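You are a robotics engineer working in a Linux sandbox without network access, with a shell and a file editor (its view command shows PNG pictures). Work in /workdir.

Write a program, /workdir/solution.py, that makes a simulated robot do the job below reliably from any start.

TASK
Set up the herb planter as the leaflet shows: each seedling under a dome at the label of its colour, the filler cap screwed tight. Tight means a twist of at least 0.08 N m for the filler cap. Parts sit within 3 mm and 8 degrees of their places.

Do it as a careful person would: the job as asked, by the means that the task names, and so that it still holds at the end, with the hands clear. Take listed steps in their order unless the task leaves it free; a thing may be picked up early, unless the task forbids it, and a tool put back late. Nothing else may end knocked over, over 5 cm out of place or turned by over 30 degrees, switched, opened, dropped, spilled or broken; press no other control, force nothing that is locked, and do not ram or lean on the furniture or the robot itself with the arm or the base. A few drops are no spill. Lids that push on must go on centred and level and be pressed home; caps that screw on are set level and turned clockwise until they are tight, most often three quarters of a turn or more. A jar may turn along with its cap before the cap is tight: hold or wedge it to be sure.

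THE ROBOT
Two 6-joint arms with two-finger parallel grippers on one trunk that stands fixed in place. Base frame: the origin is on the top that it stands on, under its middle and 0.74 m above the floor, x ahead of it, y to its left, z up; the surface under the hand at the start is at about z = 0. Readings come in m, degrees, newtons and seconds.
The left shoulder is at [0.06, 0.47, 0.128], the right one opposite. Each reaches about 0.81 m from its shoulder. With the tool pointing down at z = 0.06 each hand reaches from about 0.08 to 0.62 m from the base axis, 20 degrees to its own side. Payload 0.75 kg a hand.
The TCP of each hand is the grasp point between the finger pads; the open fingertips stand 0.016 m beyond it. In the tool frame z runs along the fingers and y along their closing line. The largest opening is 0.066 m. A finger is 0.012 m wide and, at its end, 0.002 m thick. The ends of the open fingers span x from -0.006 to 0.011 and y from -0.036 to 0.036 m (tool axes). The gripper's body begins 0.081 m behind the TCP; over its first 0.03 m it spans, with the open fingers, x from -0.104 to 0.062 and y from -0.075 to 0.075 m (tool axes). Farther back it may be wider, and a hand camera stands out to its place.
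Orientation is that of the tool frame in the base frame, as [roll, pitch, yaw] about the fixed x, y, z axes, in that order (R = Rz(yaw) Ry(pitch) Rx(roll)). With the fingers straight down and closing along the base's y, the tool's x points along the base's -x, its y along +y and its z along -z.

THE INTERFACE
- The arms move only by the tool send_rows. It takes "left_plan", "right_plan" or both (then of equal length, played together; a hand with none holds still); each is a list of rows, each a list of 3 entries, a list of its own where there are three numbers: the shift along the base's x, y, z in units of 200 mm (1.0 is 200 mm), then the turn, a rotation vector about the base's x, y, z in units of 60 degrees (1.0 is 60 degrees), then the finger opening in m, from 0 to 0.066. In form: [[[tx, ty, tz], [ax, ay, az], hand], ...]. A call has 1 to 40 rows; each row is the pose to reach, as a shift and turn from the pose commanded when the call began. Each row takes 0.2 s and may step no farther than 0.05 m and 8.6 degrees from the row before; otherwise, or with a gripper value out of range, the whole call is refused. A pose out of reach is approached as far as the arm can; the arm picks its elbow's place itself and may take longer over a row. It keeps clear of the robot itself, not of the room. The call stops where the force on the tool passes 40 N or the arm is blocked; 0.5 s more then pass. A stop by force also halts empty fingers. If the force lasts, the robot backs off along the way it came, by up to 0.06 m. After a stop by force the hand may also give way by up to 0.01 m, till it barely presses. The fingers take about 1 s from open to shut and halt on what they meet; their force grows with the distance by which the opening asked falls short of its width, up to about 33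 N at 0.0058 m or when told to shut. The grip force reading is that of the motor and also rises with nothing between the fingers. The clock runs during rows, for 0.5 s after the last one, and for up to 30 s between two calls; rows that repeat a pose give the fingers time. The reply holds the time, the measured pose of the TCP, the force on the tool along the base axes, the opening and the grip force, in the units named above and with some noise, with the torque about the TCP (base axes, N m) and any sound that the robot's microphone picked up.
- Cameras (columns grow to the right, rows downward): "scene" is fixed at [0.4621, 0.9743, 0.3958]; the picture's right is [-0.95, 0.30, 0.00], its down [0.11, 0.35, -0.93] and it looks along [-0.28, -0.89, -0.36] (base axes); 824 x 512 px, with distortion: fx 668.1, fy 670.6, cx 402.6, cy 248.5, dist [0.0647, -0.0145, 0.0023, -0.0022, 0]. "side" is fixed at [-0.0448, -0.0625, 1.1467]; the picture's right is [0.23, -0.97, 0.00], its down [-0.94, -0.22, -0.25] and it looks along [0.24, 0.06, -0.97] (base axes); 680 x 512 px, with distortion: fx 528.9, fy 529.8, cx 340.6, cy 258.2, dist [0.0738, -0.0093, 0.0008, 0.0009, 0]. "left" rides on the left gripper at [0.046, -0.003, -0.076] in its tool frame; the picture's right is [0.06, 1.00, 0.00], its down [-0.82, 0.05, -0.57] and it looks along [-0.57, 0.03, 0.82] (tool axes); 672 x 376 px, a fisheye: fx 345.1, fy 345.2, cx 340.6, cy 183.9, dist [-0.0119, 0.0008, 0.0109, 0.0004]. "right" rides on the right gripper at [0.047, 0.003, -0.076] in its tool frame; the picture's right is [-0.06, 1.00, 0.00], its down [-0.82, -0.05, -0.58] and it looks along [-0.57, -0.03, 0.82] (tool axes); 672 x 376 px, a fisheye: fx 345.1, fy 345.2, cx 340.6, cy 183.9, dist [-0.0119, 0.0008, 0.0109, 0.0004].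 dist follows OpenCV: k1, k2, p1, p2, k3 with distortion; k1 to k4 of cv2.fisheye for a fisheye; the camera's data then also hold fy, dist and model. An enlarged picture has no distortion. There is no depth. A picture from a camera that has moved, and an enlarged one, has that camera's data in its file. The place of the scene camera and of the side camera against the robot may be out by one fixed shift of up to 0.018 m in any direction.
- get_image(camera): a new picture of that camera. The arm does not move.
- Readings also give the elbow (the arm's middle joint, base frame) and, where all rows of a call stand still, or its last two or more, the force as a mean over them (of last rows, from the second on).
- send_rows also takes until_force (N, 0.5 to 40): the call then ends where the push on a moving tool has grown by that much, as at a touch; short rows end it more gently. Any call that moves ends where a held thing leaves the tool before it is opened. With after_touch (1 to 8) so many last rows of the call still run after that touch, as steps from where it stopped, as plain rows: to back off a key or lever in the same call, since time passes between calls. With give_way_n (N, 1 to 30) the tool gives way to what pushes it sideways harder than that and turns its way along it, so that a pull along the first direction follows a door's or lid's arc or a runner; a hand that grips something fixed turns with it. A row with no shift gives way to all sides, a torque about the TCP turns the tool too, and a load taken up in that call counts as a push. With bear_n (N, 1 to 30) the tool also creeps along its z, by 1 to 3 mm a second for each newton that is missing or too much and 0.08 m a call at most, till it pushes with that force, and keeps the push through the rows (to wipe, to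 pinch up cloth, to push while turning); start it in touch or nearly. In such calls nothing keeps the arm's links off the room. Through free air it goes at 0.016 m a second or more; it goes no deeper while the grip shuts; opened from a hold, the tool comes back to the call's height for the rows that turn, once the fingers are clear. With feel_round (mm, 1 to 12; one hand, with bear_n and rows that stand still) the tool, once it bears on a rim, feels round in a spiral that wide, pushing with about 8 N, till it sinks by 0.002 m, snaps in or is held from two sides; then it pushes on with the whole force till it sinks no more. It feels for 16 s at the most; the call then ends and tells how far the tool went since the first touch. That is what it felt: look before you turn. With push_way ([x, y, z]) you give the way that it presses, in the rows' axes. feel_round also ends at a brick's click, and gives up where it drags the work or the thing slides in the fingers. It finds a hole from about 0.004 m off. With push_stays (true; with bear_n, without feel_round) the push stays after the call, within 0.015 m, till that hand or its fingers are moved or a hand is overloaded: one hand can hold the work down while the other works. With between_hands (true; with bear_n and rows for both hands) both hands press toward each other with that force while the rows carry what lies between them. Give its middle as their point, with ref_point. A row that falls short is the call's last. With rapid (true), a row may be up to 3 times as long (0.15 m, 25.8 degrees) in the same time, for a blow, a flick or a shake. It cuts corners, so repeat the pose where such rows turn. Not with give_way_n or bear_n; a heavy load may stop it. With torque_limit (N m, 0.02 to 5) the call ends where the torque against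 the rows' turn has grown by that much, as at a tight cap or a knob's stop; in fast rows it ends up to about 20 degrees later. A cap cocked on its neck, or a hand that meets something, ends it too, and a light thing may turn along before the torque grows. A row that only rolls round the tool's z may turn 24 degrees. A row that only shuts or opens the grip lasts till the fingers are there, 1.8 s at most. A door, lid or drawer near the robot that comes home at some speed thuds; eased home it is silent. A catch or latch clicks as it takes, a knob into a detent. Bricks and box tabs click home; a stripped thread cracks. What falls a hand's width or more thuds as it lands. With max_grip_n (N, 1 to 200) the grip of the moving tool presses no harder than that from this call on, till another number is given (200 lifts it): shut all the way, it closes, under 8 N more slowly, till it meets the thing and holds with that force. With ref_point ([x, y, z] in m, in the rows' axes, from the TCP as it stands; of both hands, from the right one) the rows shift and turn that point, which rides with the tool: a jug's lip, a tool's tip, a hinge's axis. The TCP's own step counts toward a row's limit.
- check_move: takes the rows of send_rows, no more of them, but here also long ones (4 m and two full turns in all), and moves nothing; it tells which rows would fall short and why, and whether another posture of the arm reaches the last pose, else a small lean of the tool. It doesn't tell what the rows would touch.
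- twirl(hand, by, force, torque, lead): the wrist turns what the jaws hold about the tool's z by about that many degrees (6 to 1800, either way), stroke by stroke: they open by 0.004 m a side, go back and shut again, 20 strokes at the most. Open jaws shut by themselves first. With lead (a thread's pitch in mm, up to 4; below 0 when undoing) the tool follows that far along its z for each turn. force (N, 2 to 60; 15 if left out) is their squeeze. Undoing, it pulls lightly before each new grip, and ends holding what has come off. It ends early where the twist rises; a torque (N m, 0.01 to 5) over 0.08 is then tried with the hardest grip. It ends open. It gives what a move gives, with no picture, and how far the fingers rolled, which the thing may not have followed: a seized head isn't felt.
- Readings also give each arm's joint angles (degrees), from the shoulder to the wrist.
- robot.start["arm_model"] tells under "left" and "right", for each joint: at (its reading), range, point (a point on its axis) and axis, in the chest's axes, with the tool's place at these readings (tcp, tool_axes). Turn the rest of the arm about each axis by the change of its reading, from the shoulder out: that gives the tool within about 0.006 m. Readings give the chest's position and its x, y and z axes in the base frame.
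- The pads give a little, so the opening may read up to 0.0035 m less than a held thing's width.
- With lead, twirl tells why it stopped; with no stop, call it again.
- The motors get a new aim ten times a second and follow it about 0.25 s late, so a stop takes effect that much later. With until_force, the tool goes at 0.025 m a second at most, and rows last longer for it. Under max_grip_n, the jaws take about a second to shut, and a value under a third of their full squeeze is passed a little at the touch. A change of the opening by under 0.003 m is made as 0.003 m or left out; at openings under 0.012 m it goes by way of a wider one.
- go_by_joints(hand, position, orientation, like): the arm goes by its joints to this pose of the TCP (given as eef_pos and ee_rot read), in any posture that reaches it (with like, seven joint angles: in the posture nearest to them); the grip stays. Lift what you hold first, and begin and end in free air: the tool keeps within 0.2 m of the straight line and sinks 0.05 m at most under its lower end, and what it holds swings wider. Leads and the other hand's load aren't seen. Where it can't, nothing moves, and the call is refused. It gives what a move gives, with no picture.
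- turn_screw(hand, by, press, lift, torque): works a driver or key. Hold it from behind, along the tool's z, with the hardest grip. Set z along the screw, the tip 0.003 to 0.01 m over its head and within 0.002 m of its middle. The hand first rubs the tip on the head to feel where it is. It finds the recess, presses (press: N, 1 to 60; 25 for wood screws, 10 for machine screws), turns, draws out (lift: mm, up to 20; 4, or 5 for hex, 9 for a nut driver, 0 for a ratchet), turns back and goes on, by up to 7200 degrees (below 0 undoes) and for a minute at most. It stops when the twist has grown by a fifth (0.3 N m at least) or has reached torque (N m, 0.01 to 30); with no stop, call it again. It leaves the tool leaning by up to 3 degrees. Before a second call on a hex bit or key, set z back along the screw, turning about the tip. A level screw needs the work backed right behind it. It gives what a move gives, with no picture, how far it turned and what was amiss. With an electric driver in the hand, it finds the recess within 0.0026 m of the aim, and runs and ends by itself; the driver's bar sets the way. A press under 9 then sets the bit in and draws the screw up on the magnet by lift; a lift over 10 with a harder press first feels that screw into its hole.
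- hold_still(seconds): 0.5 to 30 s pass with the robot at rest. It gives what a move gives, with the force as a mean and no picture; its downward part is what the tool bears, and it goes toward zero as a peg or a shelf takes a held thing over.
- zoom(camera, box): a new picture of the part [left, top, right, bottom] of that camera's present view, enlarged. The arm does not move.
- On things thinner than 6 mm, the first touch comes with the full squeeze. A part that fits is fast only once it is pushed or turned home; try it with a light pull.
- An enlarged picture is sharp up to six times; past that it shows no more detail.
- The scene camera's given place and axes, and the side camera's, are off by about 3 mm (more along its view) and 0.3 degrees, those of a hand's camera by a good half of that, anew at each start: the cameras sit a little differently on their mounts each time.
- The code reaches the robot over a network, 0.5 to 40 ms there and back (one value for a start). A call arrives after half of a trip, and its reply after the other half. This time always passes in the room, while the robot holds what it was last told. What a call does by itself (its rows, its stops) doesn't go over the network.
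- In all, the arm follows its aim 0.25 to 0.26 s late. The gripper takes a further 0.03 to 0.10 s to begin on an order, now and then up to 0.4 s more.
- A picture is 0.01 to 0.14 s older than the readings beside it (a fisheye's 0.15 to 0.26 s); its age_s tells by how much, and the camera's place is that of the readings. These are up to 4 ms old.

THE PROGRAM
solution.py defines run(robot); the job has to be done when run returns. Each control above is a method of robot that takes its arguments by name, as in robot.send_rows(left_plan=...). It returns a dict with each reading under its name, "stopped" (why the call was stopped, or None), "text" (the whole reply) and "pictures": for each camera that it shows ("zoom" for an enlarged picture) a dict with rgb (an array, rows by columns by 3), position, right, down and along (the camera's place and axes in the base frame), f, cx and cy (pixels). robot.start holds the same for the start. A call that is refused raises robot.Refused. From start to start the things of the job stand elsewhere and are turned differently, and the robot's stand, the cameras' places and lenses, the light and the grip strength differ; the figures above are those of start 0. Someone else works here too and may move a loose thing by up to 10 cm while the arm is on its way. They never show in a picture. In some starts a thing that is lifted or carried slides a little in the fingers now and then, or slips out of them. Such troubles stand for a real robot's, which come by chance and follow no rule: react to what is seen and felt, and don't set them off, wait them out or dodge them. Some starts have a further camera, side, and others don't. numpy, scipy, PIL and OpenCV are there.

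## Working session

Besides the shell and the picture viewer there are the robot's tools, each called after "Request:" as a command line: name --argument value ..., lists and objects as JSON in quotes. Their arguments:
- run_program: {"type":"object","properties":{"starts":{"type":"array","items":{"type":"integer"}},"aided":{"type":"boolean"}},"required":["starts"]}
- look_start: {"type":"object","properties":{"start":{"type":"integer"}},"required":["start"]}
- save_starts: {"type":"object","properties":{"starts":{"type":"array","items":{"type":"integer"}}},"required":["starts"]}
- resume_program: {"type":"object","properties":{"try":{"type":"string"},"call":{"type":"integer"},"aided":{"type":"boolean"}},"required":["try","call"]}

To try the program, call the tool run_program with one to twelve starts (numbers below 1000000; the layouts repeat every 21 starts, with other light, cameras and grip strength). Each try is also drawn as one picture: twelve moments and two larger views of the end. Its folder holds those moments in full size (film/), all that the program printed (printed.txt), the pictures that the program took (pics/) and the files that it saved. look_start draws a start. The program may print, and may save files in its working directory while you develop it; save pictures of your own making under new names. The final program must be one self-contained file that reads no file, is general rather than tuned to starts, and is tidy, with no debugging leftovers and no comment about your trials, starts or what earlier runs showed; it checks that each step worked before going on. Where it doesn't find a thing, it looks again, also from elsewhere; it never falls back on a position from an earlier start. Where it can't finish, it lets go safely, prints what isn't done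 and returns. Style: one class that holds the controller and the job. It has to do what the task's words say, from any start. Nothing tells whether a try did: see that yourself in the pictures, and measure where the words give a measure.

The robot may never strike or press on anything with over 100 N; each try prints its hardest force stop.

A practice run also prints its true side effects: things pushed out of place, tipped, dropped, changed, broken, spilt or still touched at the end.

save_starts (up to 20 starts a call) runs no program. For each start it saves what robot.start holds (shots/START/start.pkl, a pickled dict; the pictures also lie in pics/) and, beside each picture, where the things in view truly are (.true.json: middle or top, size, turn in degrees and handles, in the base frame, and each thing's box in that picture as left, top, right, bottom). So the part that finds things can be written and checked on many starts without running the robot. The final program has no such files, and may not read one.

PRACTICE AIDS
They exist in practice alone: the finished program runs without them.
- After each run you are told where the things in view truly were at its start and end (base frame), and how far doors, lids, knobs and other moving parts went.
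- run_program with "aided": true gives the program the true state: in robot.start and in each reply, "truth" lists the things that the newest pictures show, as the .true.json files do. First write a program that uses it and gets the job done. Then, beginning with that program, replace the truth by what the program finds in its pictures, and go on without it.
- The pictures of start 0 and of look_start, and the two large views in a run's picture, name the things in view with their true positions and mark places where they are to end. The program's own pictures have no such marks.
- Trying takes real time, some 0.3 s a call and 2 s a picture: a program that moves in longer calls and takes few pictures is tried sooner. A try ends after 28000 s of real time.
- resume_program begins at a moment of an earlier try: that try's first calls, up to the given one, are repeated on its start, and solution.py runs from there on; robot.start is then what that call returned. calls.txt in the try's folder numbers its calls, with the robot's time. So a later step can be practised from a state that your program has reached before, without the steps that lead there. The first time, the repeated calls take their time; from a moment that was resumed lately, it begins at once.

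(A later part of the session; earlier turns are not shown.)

```bash
cd /workdir && wc -l src/*.py dev.py && cat src/a_geom.py src/b_parts.py
```

```text
   136 src/a_geom.py
   266 src/b_parts.py
   221 src/c_vision.py
   133 src/d_arm.py
   122 src/e_ways.py
   512 src/f_planter.py
   494 src/g_job.py
   107 dev.py
  1991 total
"""Sets up the herb planter, guided by the two hand cameras."""
import cv2
import numpy as np
from scipy.spatial import ConvexHull
from scipy.spatial.transform import Rotation

MM = 1e-3
DEG = np.pi / 180
UP = np.array([0.0, 0.0, 1.0])


# ------------------------------------------------------------------ geometry

def unit(v):
    v = np.asarray(v, float)
    return v / (np.linalg.norm(v, axis=-1, keepdims=True) + 1e-12)


def skew(w):
    return np.array([[0, -w[2], w[1]], [w[2], 0, -w[0]], [-w[1], w[0], 0]], float)


def rot(w):
    """Rotation matrix of a rotation vector."""
    angle = np.sqrt(w[0] ** 2 + w[1] ** 2 + w[2] ** 2)
    if angle < 1e-12:
        return np.eye(3)
    k = skew(w) / angle
    return np.eye(3) + np.sin(angle) * k + (1 - np.cos(angle)) * k @ k


def rotvec(R):
    return Rotation.from_matrix(R).as_rotvec()


def frame(p=(0, 0, 0), R=None, yaw=0.0):
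    T = np.eye(4)
    T[:3, :3] = rot(UP * yaw) if R is None else R
    T[:3, 3] = p
    return T


def inv(T):
    return frame(-T[:3, :3].T @ T[:3, 3], T[:3, :3].T)


def apply(T, points):
    return np.asarray(points, float) @ T[:3, :3].T + T[:3, 3]


def step(d):
    """Frame of a small motion (shift, rotation vector)."""
    return frame(d[:3], rot(d[3:]))


def motion(A, B):
    """The small motion, in A's axes, that takes frame A to frame B."""
    D = inv(A) @ B
    return np.r_[D[:3, 3], rotvec(D[:3, :3])]


def adjoint(T):
    """Maps a small motion of frame T from its own axes to those of its parent."""
    R = T[:3, :3]
    return np.block([[R, skew(T[:3, 3]) @ R], [np.zeros((3, 3)), R]])


def moved(T, shift):
    return frame(T[:3, 3] + shift, T[:3, :3])


def heading(T):
    return np.arctan2(T[1, 0], T[0, 0])


def tilt(T):
    return np.arccos(np.clip(T[2, 2], -1, 1))


def wrap(angle, period=2 * np.pi):
    return (angle + period / 2) % period - period / 2


def tool_axes(yaw, lean=0.0):
    """Fingers down, the camera looking along yaw, the fingertips leaning that way by lean."""
    return rot(UP * yaw) @ rot([0, -lean, 0]) @ np.diag([-1.0, 1.0, -1.0])


def spread(shift, turn):
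    """Covariance of a pose from its standard deviations in mm and degrees."""
    return np.diag(np.r_[np.broadcast_to(shift, 3) * MM, np.broadcast_to(turn, 3) * DEG] ** 2)


# ------------------------------------------------------------------ cameras

def project(lens, points):
    """Pixels of points given in the camera's axes."""
    x, y, z = points[..., 0], points[..., 1], points[..., 2]
    if lens.get("model") == "fisheye":
        r = np.hypot(x, y) + 1e-12
        a = np.arctan2(r, z)
        k, a2 = lens["dist"], np.minimum(a, 1.3) ** 2
        s = a * (1 + a2 * (k[0] + a2 * (k[1] + a2 * (k[2] + a2 * k[3])))) / r
        x, y = x * s, y * s
    else:
        z = np.maximum(z, 1e-3)
        x, y = x / z, y / z
        if lens.get("model") == "radial":
            k1, k2, p1, p2, k3 = lens["dist"]
            r2 = np.minimum(x * x + y * y, 1.0)
            s = 1 + r2 * (k1 + r2 * (k2 + r2 * k3))
            x, y = (x * s + 2 * p1 * x * y + p2 * (r2 + 2 * x * x),
                    y * s + 2 * p2 * x * y + p1 * (r2 + 2 * y * y))
    return np.stack([lens["f"] * x + lens["cx"], lens.get("fy", lens["f"]) * y + lens["cy"]], -1)


def rays(lens, pixels):
    """Unit directions, in the camera's axes, of pixels."""
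    pixels = np.asarray(pixels, float)
    scale = np.array([lens["f"], lens.get("fy", lens["f"])])
    xy = (pixels - [lens["cx"], lens["cy"]]) / scale
    for _ in range(5):
        r = np.linalg.norm(xy, axis=-1, keepdims=True) + 1e-12
        if lens.get("model") == "fisheye":
            d = np.concatenate([xy / r * np.sin(r), np.cos(r)], -1)
        else:
            d = unit(np.concatenate([xy, np.ones_like(r)], -1))
        xy = xy + (pixels - project(lens, d)) / scale
    return d


def camera_frame(picture):
    axes = np.array([picture["right"], picture["down"], picture["along"]], float).T
    return frame(picture["position"], Rotation.from_matrix(axes).as_matrix())


# ------------------------------------------------------------------ the parts' shapes (mm)

# Colour as log red/green and log blue/green (mean, mean, spread, spread), then its range of brightness.
COLOURS = {
    "none": (9, 9, 1, 1, 0, 0),
    "mirror": (0, 0, 9, 9, 0, 255),
    "table": (-0.13, -0.38, 0.06, 0.11, 20, 255),
    "white": (0.04, -0.12, 0.07, 0.11, 70, 255),
    "wood": (0.24, -0.62, 0.11, 0.2, 30, 255),
    "black": (0.0, -0.06, 0.07, 0.11, 0, 105),
    "blue": (-0.8, 0.55, 0.55, 0.3, 20, 255),
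    "red": (1.25, -0.2, 0.5, 0.35, 25, 255),
    "cork": (0.35, -0.45, 0.16, 0.2, 40, 255),
    "soil": (0.33, -0.25, 0.16, 0.18, 12, 135),
    "green": (-0.85, -0.7, 0.36, 0.35, 22, 255),
    "purple": (0.42, 0.5, 0.28, 0.33, 18, 255),
    "yellow": (0.22, -1.6, 0.16, 0.55, 30, 255),
    "glass": (-0.15, -0.2, 0.08, 0.08, 35, 255),
}
COLOUR_ID = {name: k for k, name in enumerate(COLOURS)}
HERBS = ("green", "purple", "yellow")
TABLE = np.array([(-0.06, -0.66), (0.72, 0.65)])  # the corners of the ground that is searched (m)
HOLES = ((-85, -12), (0, -12), (85, -12))
STEM_HOLE, NECK, SOCKET = (124, 39), (-126, 41), (0, 44)


def solid(points, colour, hides_own=True):
    """A convex piece, as planes; it hides what lies behind it and is an obstacle."""
    points = np.asarray(points, float) * MM
    planes = np.unique(ConvexHull(points).equations.round(6), axis=0)
    middle = (points.min(0) + points.max(0)) / 2
    return dict(planes=planes, colour=colour, hides_own=hides_own, middle=middle, points=points,
                radius=np.linalg.norm(points - middle, axis=1).max())


def block(x, y, z, colour, hides_own=True):
    return solid([(a, b, c) for a in x for b in y for c in z], colour, hides_own)


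def drum(profile, colour, at=(0, 0), hides_own=True):
    turn = np.arange(16) * np.pi / 8
    return solid([(at[0] + r * np.cos(a), at[1] + r * np.sin(a), z) for r, z in profile for a in turn],
                 colour, hides_own)


def edge(points, tangent, face_a, face_b, spacing, rounding=0.0, crease=False):
    """Samples of an edge between two faces, each given as (normal, colour, width). The tangent runs with
    face a on its left. A crease shows by shading alone, face a being the brighter."""
    n = len(points)
    return dict(P=np.asarray(points, float) * MM, D=np.broadcast_to(unit(tangent), (n, 3)),
                A=np.broadcast_to(unit(face_a[0]), (n, 3)), B=np.broadcast_to(unit(face_b[0]), (n, 3)),
                a=np.full(n, COLOUR_ID[face_a[1]]), b=np.full(n, COLOUR_ID[face_b[1]]),
                width_a=np.full(n, face_a[2] * MM), width_b=np.full(n, face_b[2] * MM),
                spacing=np.full(n, spacing * MM), rounding=np.full(n, rounding * MM), crease=np.full(n, crease))


def line(start, end, face_a, face_b, spacing=1.5, rounding=0.0, crease=False):
    start, end = np.array(start, float), np.array(end, float)
    length, tangent, trim = np.linalg.norm(end - start), unit(end - start), 1.0 + rounding
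    along = np.linspace(trim, length - trim, max(2, int((length - 2 * trim) / spacing + 1.37)))
    return edge(start + along[:, None] * tangent, tangent, face_a, face_b, spacing, rounding, crease)


def sides(x, y):
    """Start, end and outward normal of a rectangle's sides, anticlockwise."""
    corners = np.array([(x[0], y[0], 0), (x[1], y[0], 0), (x[1], y[1], 0), (x[0], y[1], 0)], float)
    return [(p, q, unit(np.cross(q - p, UP))) for p, q in zip(corners, np.roll(corners, -1, 0))]


def box_edges(x, y, z, colour, crease=False, **options):
    edges, height = [], z[1] - z[0]
    for p, q, out in sides(x, y):
        top, bottom = UP * z[1], UP * z[0]
        edges += [line(p + top, q + top, (UP, colour, 50), (out, colour, height), crease=crease, **options),
                  line(p + bottom, q + bottom, (out, colour, height), (-UP, colour, 50), **options),
                  line(p + bottom, p + top, (np.cross(out, UP), colour, 50), (out, colour, 50), **options)]
    return edges


def mouth_edges(x, y, z, colour, **options):
    """The edges of a rectangular opening in a top face."""
    return [line(q + UP * z, p + UP * z, (UP, colour, 50), (-out, colour, 50), crease=True, **options)
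            for p, q, out in sides(x, y)]


def lathe(profile, at=(0, 0), spacing=1.5, skip=(), creases=()):
    """Edges and flanks of a turned shape. Its profile (r, z, colour of the stretch that follows, and any
    rounding) runs up the outside and down the inside; skip and creases are indices of its points."""
    at = np.array([at[0], at[1], 0.0])
    stretch = [np.subtract(q[:2], p[:2]) for p, q in zip(profile, profile[1:])]
    edges, flanks = [], []
    for k, (r, z, colour, *rounding) in enumerate(profile[:-1]):
        r1, z1 = profile[k + 1][:2]
        if z1 > z + 1 and colour != "none":
            flanks.append(dict(at=at * MM, ends=np.array([[r, z], [r1, z1]]) * MM, colour=COLOUR_ID[colour],
                               spacing=spacing * MM))
        if k == 0 or k in skip:
            continue
        turn = np.linspace(0, 2 * np.pi, int(2 * np.pi * r / spacing), endpoint=False)
        out = np.stack([np.cos(turn), np.sin(turn), 0 * turn], 1)
        after, before = [(out * stretch[j][1] - UP * stretch[j][0], profile[j][2], np.linalg.norm(stretch[j]))
                         for j in (k, k - 1)]
        way, faces = (1, (after, before)) if stretch[k][1] > -1 else (-1, (before, after))
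        edges.append(edge(at + out * r + UP * z, way * np.cross(UP, out), *faces, spacing, sum(rounding), k in creases))
    return edges, flanks


def skin(piece, spacing):
    """Points all over a solid's surface."""
    low, high = piece["points"].min(0), piece["points"].max(0)
    axes = [np.linspace(a, b, int((b - a) / (spacing * MM) + 1.9)) for a, b in zip(low, high)]
    grid = np.stack(np.meshgrid(*axes), -1).reshape(-1, 3)
    heights = grid @ piece["planes"][:, :3].T + piece["planes"][:, 3]
    height, face = heights.max(1), heights.argmax(1)
    points = (grid - piece["planes"][face, :3] * height[:, None])[np.abs(height) < 0.5 * spacing * MM]
    inside = (points @ piece["planes"][:, :3].T + piece["planes"][:, 3]).max(1) < 0.3 * MM
    return np.vstack([piece["points"], points[inside]])


def shape(solids, edges=(), turned=(), spacing=14):
    edges = list(edges) + [e for ring, _ in turned for e in ring]
    for piece in solids:
        piece["skin"] = skin(piece, spacing)
    points = np.vstack([piece["skin"] for piece in solids])
    points = points[np.unique((points / (0.25 * spacing * MM)).round(), axis=0, return_index=True)[1]]
    low, high = points.min(0), points.max(0)
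    return dict(solids=solids, flanks=[f for _, flanks in turned for f in flanks], points=points, low=low, high=high,
                colours={name for name, k in COLOUR_ID.items() if any((e["a"] == k).any() for e in edges)},
                corners=points[ConvexHull(points).vertices], middle=(low + high) / 2,
                radius=np.linalg.norm(points - (low + high) / 2, axis=1).max(),
                edges={key: np.concatenate([e[key] for e in edges]) for key in edges[0]} if edges else None)


def tank_shape():
    solids = [block((-150, 150), y, (0, 70), "white") for y in ((-65, -61), (61, 65))]
    solids += [block(x, (-65, 65), (0, 70), "white") for x in ((-150, -146), (146, 150))]
    solids.append(block((-150, 150), (-65, 65), (0, 4), "white"))
    edges = []
    for p, q, out in sides((-150, 150), (-65, 65)):
        p, q = p + unit(q - p) * 7, q - unit(q - p) * 7
        edges += [line(p + 70 * UP, q + 70 * UP, (UP, "white", 50), (out, "white", 70), 3.0, 2.0),
                  line(p, q, (out, "mirror", 70), (-UP, "mirror", 50), 3.0, 4.4)]
    return shape(solids, edges, spacing=30)


def sleeve_shape():
    profile = [(16, 4, "none"), (16, 34, "mirror"), (12.8, 34, "mirror"), (12.8, 4, "none")]
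    return shape([drum([(16, 4), (16, 34)], "white")], [], [lathe(profile, spacing=1.0, skip=(1,), creases=(2,))])


def deck_shape(labels=()):
    board, socket = ((-150, 150), (-65, 65), (6.4, 14)), ((-17, 17), (31, 57), (14, 42))
    solids = [block(*board, "wood", hides_own=False), block(*socket, "white"),
              drum([(12.4, 14), (12.4, 24)], "white", NECK)]
    edges = box_edges(*board, "wood", crease=True, spacing=2.5, rounding=0.8) + box_edges(*socket, "white", rounding=0.9)
    edges += mouth_edges((-10.2, 10.2), (37.8, 50.2), 40.5, "white")
    for (x, _), herb in zip(HOLES, labels):
        edges += [line(p + 14.2 * UP, q + 14.2 * UP, (UP, herb, 15), (UP, "wood", 15), spacing=2.0)
                  for p, q, _ in sides((x - 26, x + 26), (-61, -46))]
    turned = [lathe([(40, 14, "wood"), (23.4, 14, "wood", 1.0), (23.4, 6.4, "wood"), (40, 6.4, "none")], at, 2.0)
              for at in HOLES]
    turned.append(lathe([(20, 14, "wood"), (5.5, 14, "wood", 1.0), (5.5, 6, "none")], STEM_HOLE, 1.0, creases=(1,)))
    turned.append(lathe([(12.4, 14, "white"), (12.4, 24.2, "white", 1.2), (8.7, 24.2, "white"), (8.7, 14, "none")],
                        NECK, 1.0, creases=(2,)))
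    return shape(solids, edges, turned)


def float_shape():
    profile = [(0, 0, "cork"), (11.8, 0, "cork", 1.0), (11.8, 18, "cork", 0.8), (3.9, 18, "red"), (3.9, 84.5, "red"),
               (2, 89, "red"), (0, 89, "none")]
    return shape([drum([(12, 0), (12, 18)], "cork"), drum([(4, 18), (4, 84.5), (2, 89)], "red")], [],
                 [lathe(profile, spacing=1.0, skip=(4,))])


def cap_shape():
    profile = [(0, 0, "blue"), (16.6, 0, "blue"), (16.6, 16, "blue", 1.6), (0, 16, "none")]
    return shape([drum([(16.8, 0), (16.8, 16)], "blue")], [], [lathe(profile, spacing=1.0)])


def cup_shape():
    profile = [(0, 0), (17.5, 0), (23, 36), (28.9, 36), (28.9, 39), (25.7, 39), (25.7, 45.5), (23.7, 48), (21, 48), (21, 30)]
    solids = [drum(profile[a:b], "black") for a, b in ((1, 3), (3, 5), (5, 8))]
    return shape(solids, [], [lathe([(r, z, "black") for r, z in profile], skip=(6,), creases=(8,))])


def seedling_shape(herb):
    solids = [drum([(13.4, 0), (19.1, 39.7), (19.1, 53)], "soil"), drum([(4, 53), (15, 64), (15, 73), (6, 79)], "none")]
    profile = [(0, 0, "soil"), (13.4, 0, "soil"), (19.1, 39.7, herb), (19.1, 53, "soil"), (0, 53, "none")]
    return shape(solids, [], [lathe(profile, spacing=1.0)])


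def dome_shape():
    glass = [(28.7, 0), (28.7, 40.5), (26.5, 49), (20, 55), (7, 56.5)]
    knob = [(0, 56.5, "white"), (7, 56.5, "white"), (7, 69, "white", 1.7), (0, 69, "none")]
    return shape([drum(glass, "glass", hides_own=False), drum([(7, 56.5), (7, 69)], "white")], [],
                 [lathe([(r, z, "mirror") for r, z in [(0, 0)] + glass]), lathe(knob, spacing=0.8)])


def post_shape():
    """A bright metal bar, chamfered at its ends; it shows the same either way up."""
    x, y, edges = (-10, 10), (-6, 6), []
    for (p, q, out), (r, s, _) in zip(sides(x, y), sides((-8.6, 8.6), (-4.6, 4.6))):
        flank, chamfer = (out, "mirror", 150), (out + UP, "mirror", 2)
        edges += [line(p + 158.6 * UP, q + 158.6 * UP, (out + UP, "mirror", 9), flank, 1.0, crease=True),
                  line(r + 160 * UP, s + 160 * UP, (UP, "mirror", 9), chamfer, 1.0, crease=True),
                  line(p + 1.4 * UP, q + 1.4 * UP, flank, (out - UP, "mirror", 9), 1.0, crease=True),
                  line(p + 1.4 * UP, p + 158.6 * UP, (np.cross(out, UP), "mirror", 50), (out, "mirror", 50), 2.0)]
    hull = [(a * k, b * m, z) for k in (1, -1) for m in (1, -1)
            for a, b, z in ((8.6, 4.6, 0), (10, 6, 1.4), (10, 6, 158.6), (8.6, 4.6, 160))]
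    return shape([solid(hull, "mirror")], edges)


def hood_shape():
    boxes = [(((-17, 17), (-13, 13), (0, 30)), 1.1), (((-12, 12), (-40, -13), (0.4, 13.7)), 1.7),
             (((-115, 115), (-72, -40), (0.4, 18)), 3.9)]
    return shape([block(*size, "white") for size, _ in boxes],
                 [e for size, rounding in boxes for e in box_edges(*size, "white", rounding=rounding)])


def holder_shape(size, colour):
    return shape([block(*size, colour)], box_edges(*size, colour, spacing=2.0, rounding=1.2))


def leaflet_shape():
    corners = np.array([(-212, 0, 0), (212, 0, 0), (212, 170, 243), (-212, 170, 243)], float)
    front = np.cross(corners[1] - corners[0], corners[3] - corners[0])
    edges = [line(p, q, (front, "white", 50), (-front + np.cross(q - p, front) / 400, "white", 1), 4.0)
             for p, q in zip(corners[[3, 0, 1]], corners[:3])]
    return shape([solid([*corners, (-212, 170, 0), (212, 170, 0)], "white")], edges, spacing=40)


def finger_shape(side):
    """One finger, its inner tip edge in the plane y = 0 of the tool."""
    sections = (((-2, 9), (0, 2), 17), ((-9, 14), (1, 11), -5), ((-19, 22), (3, 23), -34), ((-22, 32), (5, 33), -55),
                ((-22, 32), (6, 33), -80))
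    hull = [(x, side * y, z) for xs, ys, z in sections for x in xs for y in ys]
    return shape([solid(hull, "black", hides_own=False)], spacing=16)


def tips_shape():
    """The outline of the open fingertips as the hand's own camera sees it."""
    corners = np.array([(13, 44, -5), (8.7, 34, 17), (8.7, 33, 17), (-1.5, 33, 17), (-8.1, 34.5, -5)])
    ends = [(corners[k], corners[k + 1]) for k in (0, 2, 3)]
    ends += [(q * [1, -1, 1], p * [1, -1, 1]) for p, q in ends]
    return shape([block((-20, 20), (-20, 20), (-120, -100), "black")],
                 [line(p, q, (-UP, "black", 500), (UP, "black", 500), 1.2) for p, q in ends])


SHAPES = {"tank": tank_shape(), "sleeve": sleeve_shape(), "deck": deck_shape(), "float": float_shape(),
          "cap": cap_shape(), "cup": cup_shape(), "dome": dome_shape(), "post": post_shape(), "hood": hood_shape(),
          "stand": holder_shape(((-35, 35), (-35, 35), (0, 28)), "wood"),
          "tray": holder_shape(((-110, 110), (-25, 25), (0, 24)), "black"),
          "leaflet": leaflet_shape(), **{herb: seedling_shape(herb) for herb in HERBS}}
FINGERS, TIPS = [finger_shape(1), finger_shape(-1)], tips_shape()
PALM = shape([block((-24, 32), (-75, 75), (-112, -81), "black"), block((32, 65), (-23, 23), (-150, -66), "black"),
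              block((-104, -24), (-26, 26), (-150, -90), "black"), block((-38, 38), (-38, 38), (-225, -112), "black")],
             spacing=22)
LINK = shape([block((-20, 320), (-40, 40), (-35, 35), "black")], spacing=45)
ARM_BASE = shape([drum([(108, 0), (108, 10)], "black"), drum([(70, 10), (70, 80)], "black"),
                  drum([(50, 80), (50, 190)], "black"), block((-190, -50), (-50, 50), (0, 70), "black")], spacing=40)
WALLS = shape([block((750, 800), (-800, 900), (0, 900), "white"), block((-300, 800), (-770, -720), (0, 900), "white")],
              spacing=500)
MAST = shape([drum([(48, 0), (48, 45)], "black"), drum([(36, 45), (36, 95)], "black"),
              solid([(x + dx, y, z) for x, z in ((0, 90), (-200, 700)) for dx in (-22, 22) for y in (-22, 22)], "black")],
             spacing=40)
```

```bash
cd /workdir && cat src/c_vision.py
```

```text
# ------------------------------------------------------------------ seeing

TABLE_RGB = np.array([96.6, 110.0, 75.2])
COLOUR_TABLE = np.array(list(COLOURS.values()), np.float32)
MIRROR = COLOUR_ID["mirror"]


def table_gain(rgb):
    """The gain for each channel that gives the table its nominal colour, or None without enough table."""
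    pixels = cv2.blur(rgb, (5, 5))[::4, ::4].reshape(-1, 3).astype(float)
    red, blue = np.log((pixels[:, [0, 2]] + 2) / (pixels[:, [1]] + 2)).T
    table = (red < 0.02) & (red > -0.3) & (blue > -0.6) & (red + blue < -0.4) & (pixels[:, 1] > 45)
    return TABLE_RGB / np.median(pixels[table], axis=0) if table.mean() > 0.08 else None


def likeness(rgb, colour):
    """How well pixels match a colour (0 to 1); colour is an id, or ids that broadcast against them."""
    red, blue, red_spread, blue_spread, dark, bright = np.moveaxis(COLOUR_TABLE[colour], -1, 0)
    log, level = np.log(rgb + 4), np.maximum(np.maximum(rgb[..., 0], rgb[..., 1]), rgb[..., 2])
    grain = (2.5 / (level + 4)) ** 2
    d = ((log[..., 0] - log[..., 1] - red) ** 2 / (red_spread ** 2 + grain)
         + (log[..., 2] - log[..., 1] - blue) ** 2 / (blue_spread ** 2 + grain))
    not_darker = np.clip((level - dark) / (0.3 * dark + 1) + 0.5 + (dark == 0), 0, 1)
    not_brighter = np.clip((bright - level) / (0.4 * bright + 1) + 0.5 + 9 * (bright > 250), 0, 1)
    return not_darker * not_brighter / (1 + (d / 2) ** 2)


def colour_map(view, colour):
    if colour not in view["maps"]:
        view["maps"][colour] = likeness(cv2.GaussianBlur(view["rgb"], (0, 0), 0.8), colour).astype(np.float32)
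    return view["maps"][colour]


def sample(image, pixels):
    pixels = pixels.astype(np.float32)
    return cv2.remap(image, pixels[..., 0], pixels[..., 1], cv2.INTER_LINEAR, borderMode=cv2.BORDER_REPLICATE)


def entry(piece, eye, points, margin):
    """Where the lines from eye through points enter a solid (1 at the point itself, inf for a miss)."""
    normals, offsets = piece["planes"][:, :3], piece["planes"][:, 3]
    height = normals @ eye + offsets - margin
    rate = (points - eye) @ normals.T
    t = -height / np.where(np.abs(rate) < 1e-12, 1e-12, rate)
    enter, leave = np.where(rate < 0, t, 0).max(1), np.where(rate >= 0, t, np.inf).min(1)
    return np.where(enter < leave, enter, np.inf)


def contour(model, eye, focal):
    """The edge samples that face the eye: the sharp corner's points, the points that show, tangents, the colours
    on their left and right, and the length that each stands for (less where another edge is close)."""
    e = model["edges"]
    distance = np.linalg.norm(eye - e["P"], axis=1)
    seen_a, seen_b = [((eye - e["P"]) * e[normal]).sum(1) * e[width] * focal / distance ** 2
                      for normal, width in (("A", "width_a"), ("B", "width_b"))]
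    convex = (np.cross(e["A"], e["B"]) * e["D"]).sum(1) > -1e-6
    a_only, b_only = convex & (seen_a > 0.3) & (seen_b <= 0.3), convex & (seen_b > 0.3) & (seen_a <= 0.3)
    both = (seen_a > 1) & (seen_b > 1) & ((e["a"] != e["b"]) | e["crease"])
    left = np.where(b_only, e["b"], e["a"])
    keep = (a_only | b_only | both) & (left > 0)
    e = {key: values[keep] for key, values in e.items()}
    seen_a, seen_b, b_only, both, left = [values[keep] for values in (seen_a, seen_b, b_only, both, left)]
    narrowest = np.where(both, np.minimum(seen_a, seen_b), np.maximum(seen_a, seen_b))
    length = e["spacing"] * np.where((narrowest < 3) & (left != COLOUR_ID["black"]), 0.2, 1.0)
    length *= np.where(both & (e["rounding"] > 0), 0.4, 1.0)
    tangent = np.where(b_only[:, None], -e["D"], e["D"])
    bulge = np.where(both[:, None], unit(e["A"] + e["B"]), unit(np.cross(tangent, eye - e["P"])))
    corner = (e["A"] + e["B"]) / (1 + (e["A"] * e["B"]).sum(1, keepdims=True))
    out = [(e["P"], e["P"] + e["rounding"][:, None] * (bulge - corner), tangent, left,
            np.where(both | e["crease"] & (e["rounding"] == 0), e["b"], 0), length)]
    for flank in model["flanks"]:
        (r0, z0), (r1, z1) = flank["ends"]
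        slope, (x, y, z) = (r1 - r0) / (z1 - z0), eye - flank["at"]
        cosine = (r0 + slope * (z - z0)) / (np.hypot(x, y) + 1e-9)
        n = int(np.hypot(r1 - r0, z1 - z0) / flank["spacing"] + 0.63) + 1
        for side in (1, -1) if abs(cosine) < 0.97 else ():
            angle = np.arctan2(y, x) + side * np.arccos(cosine)
            ends = flank["at"] + np.outer([r0, r1], [np.cos(angle), np.sin(angle), 0]) + np.outer([z0, z1], UP)
            points = ends[0] + np.outer((np.arange(n) + 0.5) / n, ends[1] - ends[0])
            out.append((points, points, np.tile(side * unit(ends[1] - ends[0]), (n, 1)), np.full(n, flank["colour"]),
                        np.zeros(n, int), np.full(n, flank["spacing"])))
    return [np.concatenate(part) for part in zip(*out)]


def visible_edges(view, model, pose, others):
    """The model's edge samples that show in a view. pose and the others' poses are in the camera's axes."""
    eye, lens = inv(pose)[:3, 3], view["lens"]
    samples = contour(model, eye, lens["f"] / view["blur"])
    X = apply(pose, samples[1])
    uv = project(lens, X)
    keep = (X[:, 2] > 0.02) & (uv > 4).all(1) & (uv < np.array(view["rgb"].shape[1::-1]) - 5).all(1)
    corner, P, D, inner, outer, spacing, X, uv = [values[keep] for values in (*samples, X, uv)]
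    distance = np.linalg.norm(X, axis=1)
    beside = corner + unit(np.cross(D, eye - P)) * (distance * 2.0 / lens["f"])[:, None]
    keep = np.ones(len(P), bool)
    for piece in model["solids"]:
        if piece["hides_own"]:
            keep &= entry(piece, eye, corner, -0.5 * MM) > 1 - 2.5 * MM / distance
    hidden = spacing[~keep].sum()
    behind, behind_colour = np.full(len(P), np.inf), np.zeros(len(P), int)
    for other, other_pose in [(model, pose)] + others:
        into = inv(other_pose) @ pose
        start, ends = apply(into, eye), apply(into, beside)
        sight = unit(ends - start)
        for piece in other["solids"]:
            to_piece = piece["middle"] - start
            miss = to_piece @ to_piece - np.maximum(sight @ to_piece, 0) ** 2
            near = np.flatnonzero(keep & (miss < (piece["radius"] + 3 * MM) ** 2))
            if not len(near) or (other is model and not piece["hides_own"]):
                continue
            t = entry(piece, start, ends[near], 0.0)
            closer = t < behind[near]
            behind[near[closer]], behind_colour[near[closer]] = t[closer], COLOUR_ID[piece["colour"]]
            if other_pose is not pose:
                keep[near] &= entry(piece, start, apply(into, P[near]), 1.0 * MM) > 1 - 4 * MM / distance[near]
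    keep &= (outer > 0) | (behind_colour != inner)
    along = (project(lens, apply(pose, P + D * 1e-4)) - uv) / 1e-4
    normal = unit(along)[:, ::-1] * [-1, 1]
    weight = np.minimum(np.linalg.norm(along, axis=1) * spacing / (4 * view["blur"]), 1.0)
    return dict(P=P[keep], normal=normal[keep], inner=inner[keep], outer=outer[keep], weight=weight[keep],
                shown=spacing[keep].sum() / (samples[5].sum() - hidden + 1e-9))


def linearise(lens, pose, P):
    """Pixels of a model's points and their change with a small motion of the model."""
    X = apply(pose, P)
    uv = project(lens, X)
    by_shift = np.stack([(project(lens, X + pose[:3, k] * 1e-5) - uv) / 1e-5 for k in range(3)], -1)
    return uv, np.concatenate([by_shift, np.cross(P[:, None, :], by_shift)], -1)


def outline_score(view, at, normal, inner, gap):
    """For each row of pixels in at, how well the edge samples there part their colours from the rest."""
    score = 0
    for colour in np.unique(inner):
        k = inner == colour
        image = view["rgb"] if colour == MIRROR else colour_map(view, colour)
        contrast = sample(image, at[:, k] - normal[k] * gap) - sample(image, at[:, k] + normal[k] * gap)
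        score = score + (np.minimum(np.abs(contrast).sum(-1) / 40, 1) if colour == MIRROR else contrast).sum(1)
    return score


def rough_fit(view, edges, pose, cov):
    """The motion within cov that best lays the edges on their colours, by a search that narrows."""
    rng = np.random.default_rng(0)
    outline = np.flatnonzero(edges["inner"] != edges["outer"])
    if len(outline) < 8:
        return np.zeros(6)
    pick = rng.choice(outline, 100, p=edges["weight"][outline] / edges["weight"][outline].sum())
    uv, J = linearise(view["lens"], pose, edges["P"][pick])
    values, axes = np.linalg.eigh(cov)
    root = axes * np.sqrt(np.maximum(values, 0))
    J = J @ root
    reach, size = np.sqrt((J ** 2).sum((1, 2)).mean()), np.sqrt(uv.var(0).sum())
    best, scale = np.zeros(6), 1.2
    while reach * scale > 1.5 * view["blur"]:
        draws = best + rng.standard_normal((int(np.clip(60 * reach * scale, 300, 1500)), 6)) * scale
        draws[0] = best
        at = uv + (draws @ J.reshape(-1, 6).T).reshape(len(draws), -1, 2)
        gap = np.clip(reach * scale / 4, 1.5, max(1.5, size / 5))
        score = outline_score(view, at, edges["normal"][pick], edges["inner"][pick], gap) - 0.5 * (draws ** 2).sum(1)
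        best, scale = draws[score.argmax()], scale * 0.55
    return root @ best


def match_edges(view, edges, uv, reach):
    """For each sample, the offset along its normal of the best edge of its colours, and that edge's quality."""
    offsets = np.arange(-np.ceil(reach) - 3, np.ceil(reach) + 3.1, 0.5)
    normal = edges["normal"]
    at = uv[:, None] + normal[:, None] * offsets[None, :, None]
    along = (normal[:, ::-1] * [1, -1])[:, None]
    rgb = (sample(view["rgb"], at) + sample(view["rgb"], at + along) + sample(view["rgb"], at - along)) / 3
    inner, outer = likeness(rgb, edges["inner"][:, None]), likeness(rgb, edges["outer"][:, None])
    change = np.linalg.norm(rgb[:, 4:] - rgb[:, :-4], axis=-1)[:, 3:-3]
    gate = np.maximum(inner[:, :-10] - inner[:, 10:], 0)
    gate *= np.where(edges["outer"][:, None] > 0, outer[:, 10:], 1)
    darker = 1 - rgb[:, 10:].sum(-1) / (rgb[:, :-10].sum(-1) + 1)
    gate = np.where((edges["outer"] == edges["inner"])[:, None], inner[:, :-10] * np.clip(4 * darker, 0, 1), gate)
    gate = np.where((edges["inner"] == MIRROR)[:, None], 1.0, gate)
    offsets = offsets[5:-5]
    peak = np.zeros_like(change, bool)
    peak[:, 1:-1] = (change[:, 1:-1] >= change[:, :-2]) & (change[:, 1:-1] > change[:, 2:])
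    quality = peak * np.minimum(change / 18, 1) * np.minimum(gate * 2, 1)
    k = np.clip((quality * change ** 0.3 * np.exp(-0.5 * (offsets / reach) ** 2)).argmax(1), 1, len(offsets) - 2)
    n = np.arange(len(k))
    before, top, after = change[n, k - 1], change[n, k], change[n, k + 1]
    fine = np.clip(0.25 * (after - before) / np.maximum(2 * top - before - after, 1e-6), -0.5, 0.5)
    return offsets[k] + fine, quality[n, k]


def fit(view, model, pose, cov, others=()):
    """Fits a model, expected at pose within cov, to a view. Returns the fitted motion, the picture's
    information about it (matrix and vector), the share of its edges that were found (less if those of one
    direction are not), their length, and the length of those that pin it in its weakest direction."""
    others, d = list(others), np.zeros(6)
    edges = visible_edges(view, model, pose, others)
    if edges["weight"].sum() < 4:
        return None
    d = rough_fit(view, edges, pose, cov)
    prior = np.linalg.inv(cov + spread(0.01, 0.01))
    blur = view["blur"]
    for reach in (6 * blur, 3 * blur, 1.8 * blur):
        edges = visible_edges(view, model, pose @ step(d), others)
        if edges["weight"].sum() < 4:
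            return None
        uv, J = linearise(view["lens"], pose @ step(d), edges["P"])
        offset, quality = match_edges(view, edges, uv, reach)
        J = np.einsum("ni,nij->nj", edges["normal"], J)
        target = offset + J @ d
        for width in np.array([0.8, 0.6, 0.45, 0.4, 0.4]) * reach:
            w = edges["weight"] * quality / (1 + ((target - J @ d) / width) ** 2) ** 2 / (0.5 * blur) ** 2
            info, vector = (J.T * w) @ J, (J.T * w) @ target
            d = np.linalg.solve(info + prior, vector)
    found = edges["weight"] * (quality > 0.25) * (np.abs(target - J @ d) < 1.2 * blur)
    ways = unit(J[:, :2])
    held, due = [(ways.T * w) @ ways + 2 * np.eye(2) for w in (found, edges["weight"])]
    share = min(found.sum() / edges["weight"].sum(), 2 * np.linalg.eigvals(np.linalg.solve(due, held)).real.min())
    return dict(d=d, info=info, vector=vector, share=share, length=found.sum(), pinned=np.linalg.eigvalsh(held)[0] - 2,
                pose=pose @ step(d), shown=edges["shown"], edges=edges, residual=target - J @ d, quality=quality)
```

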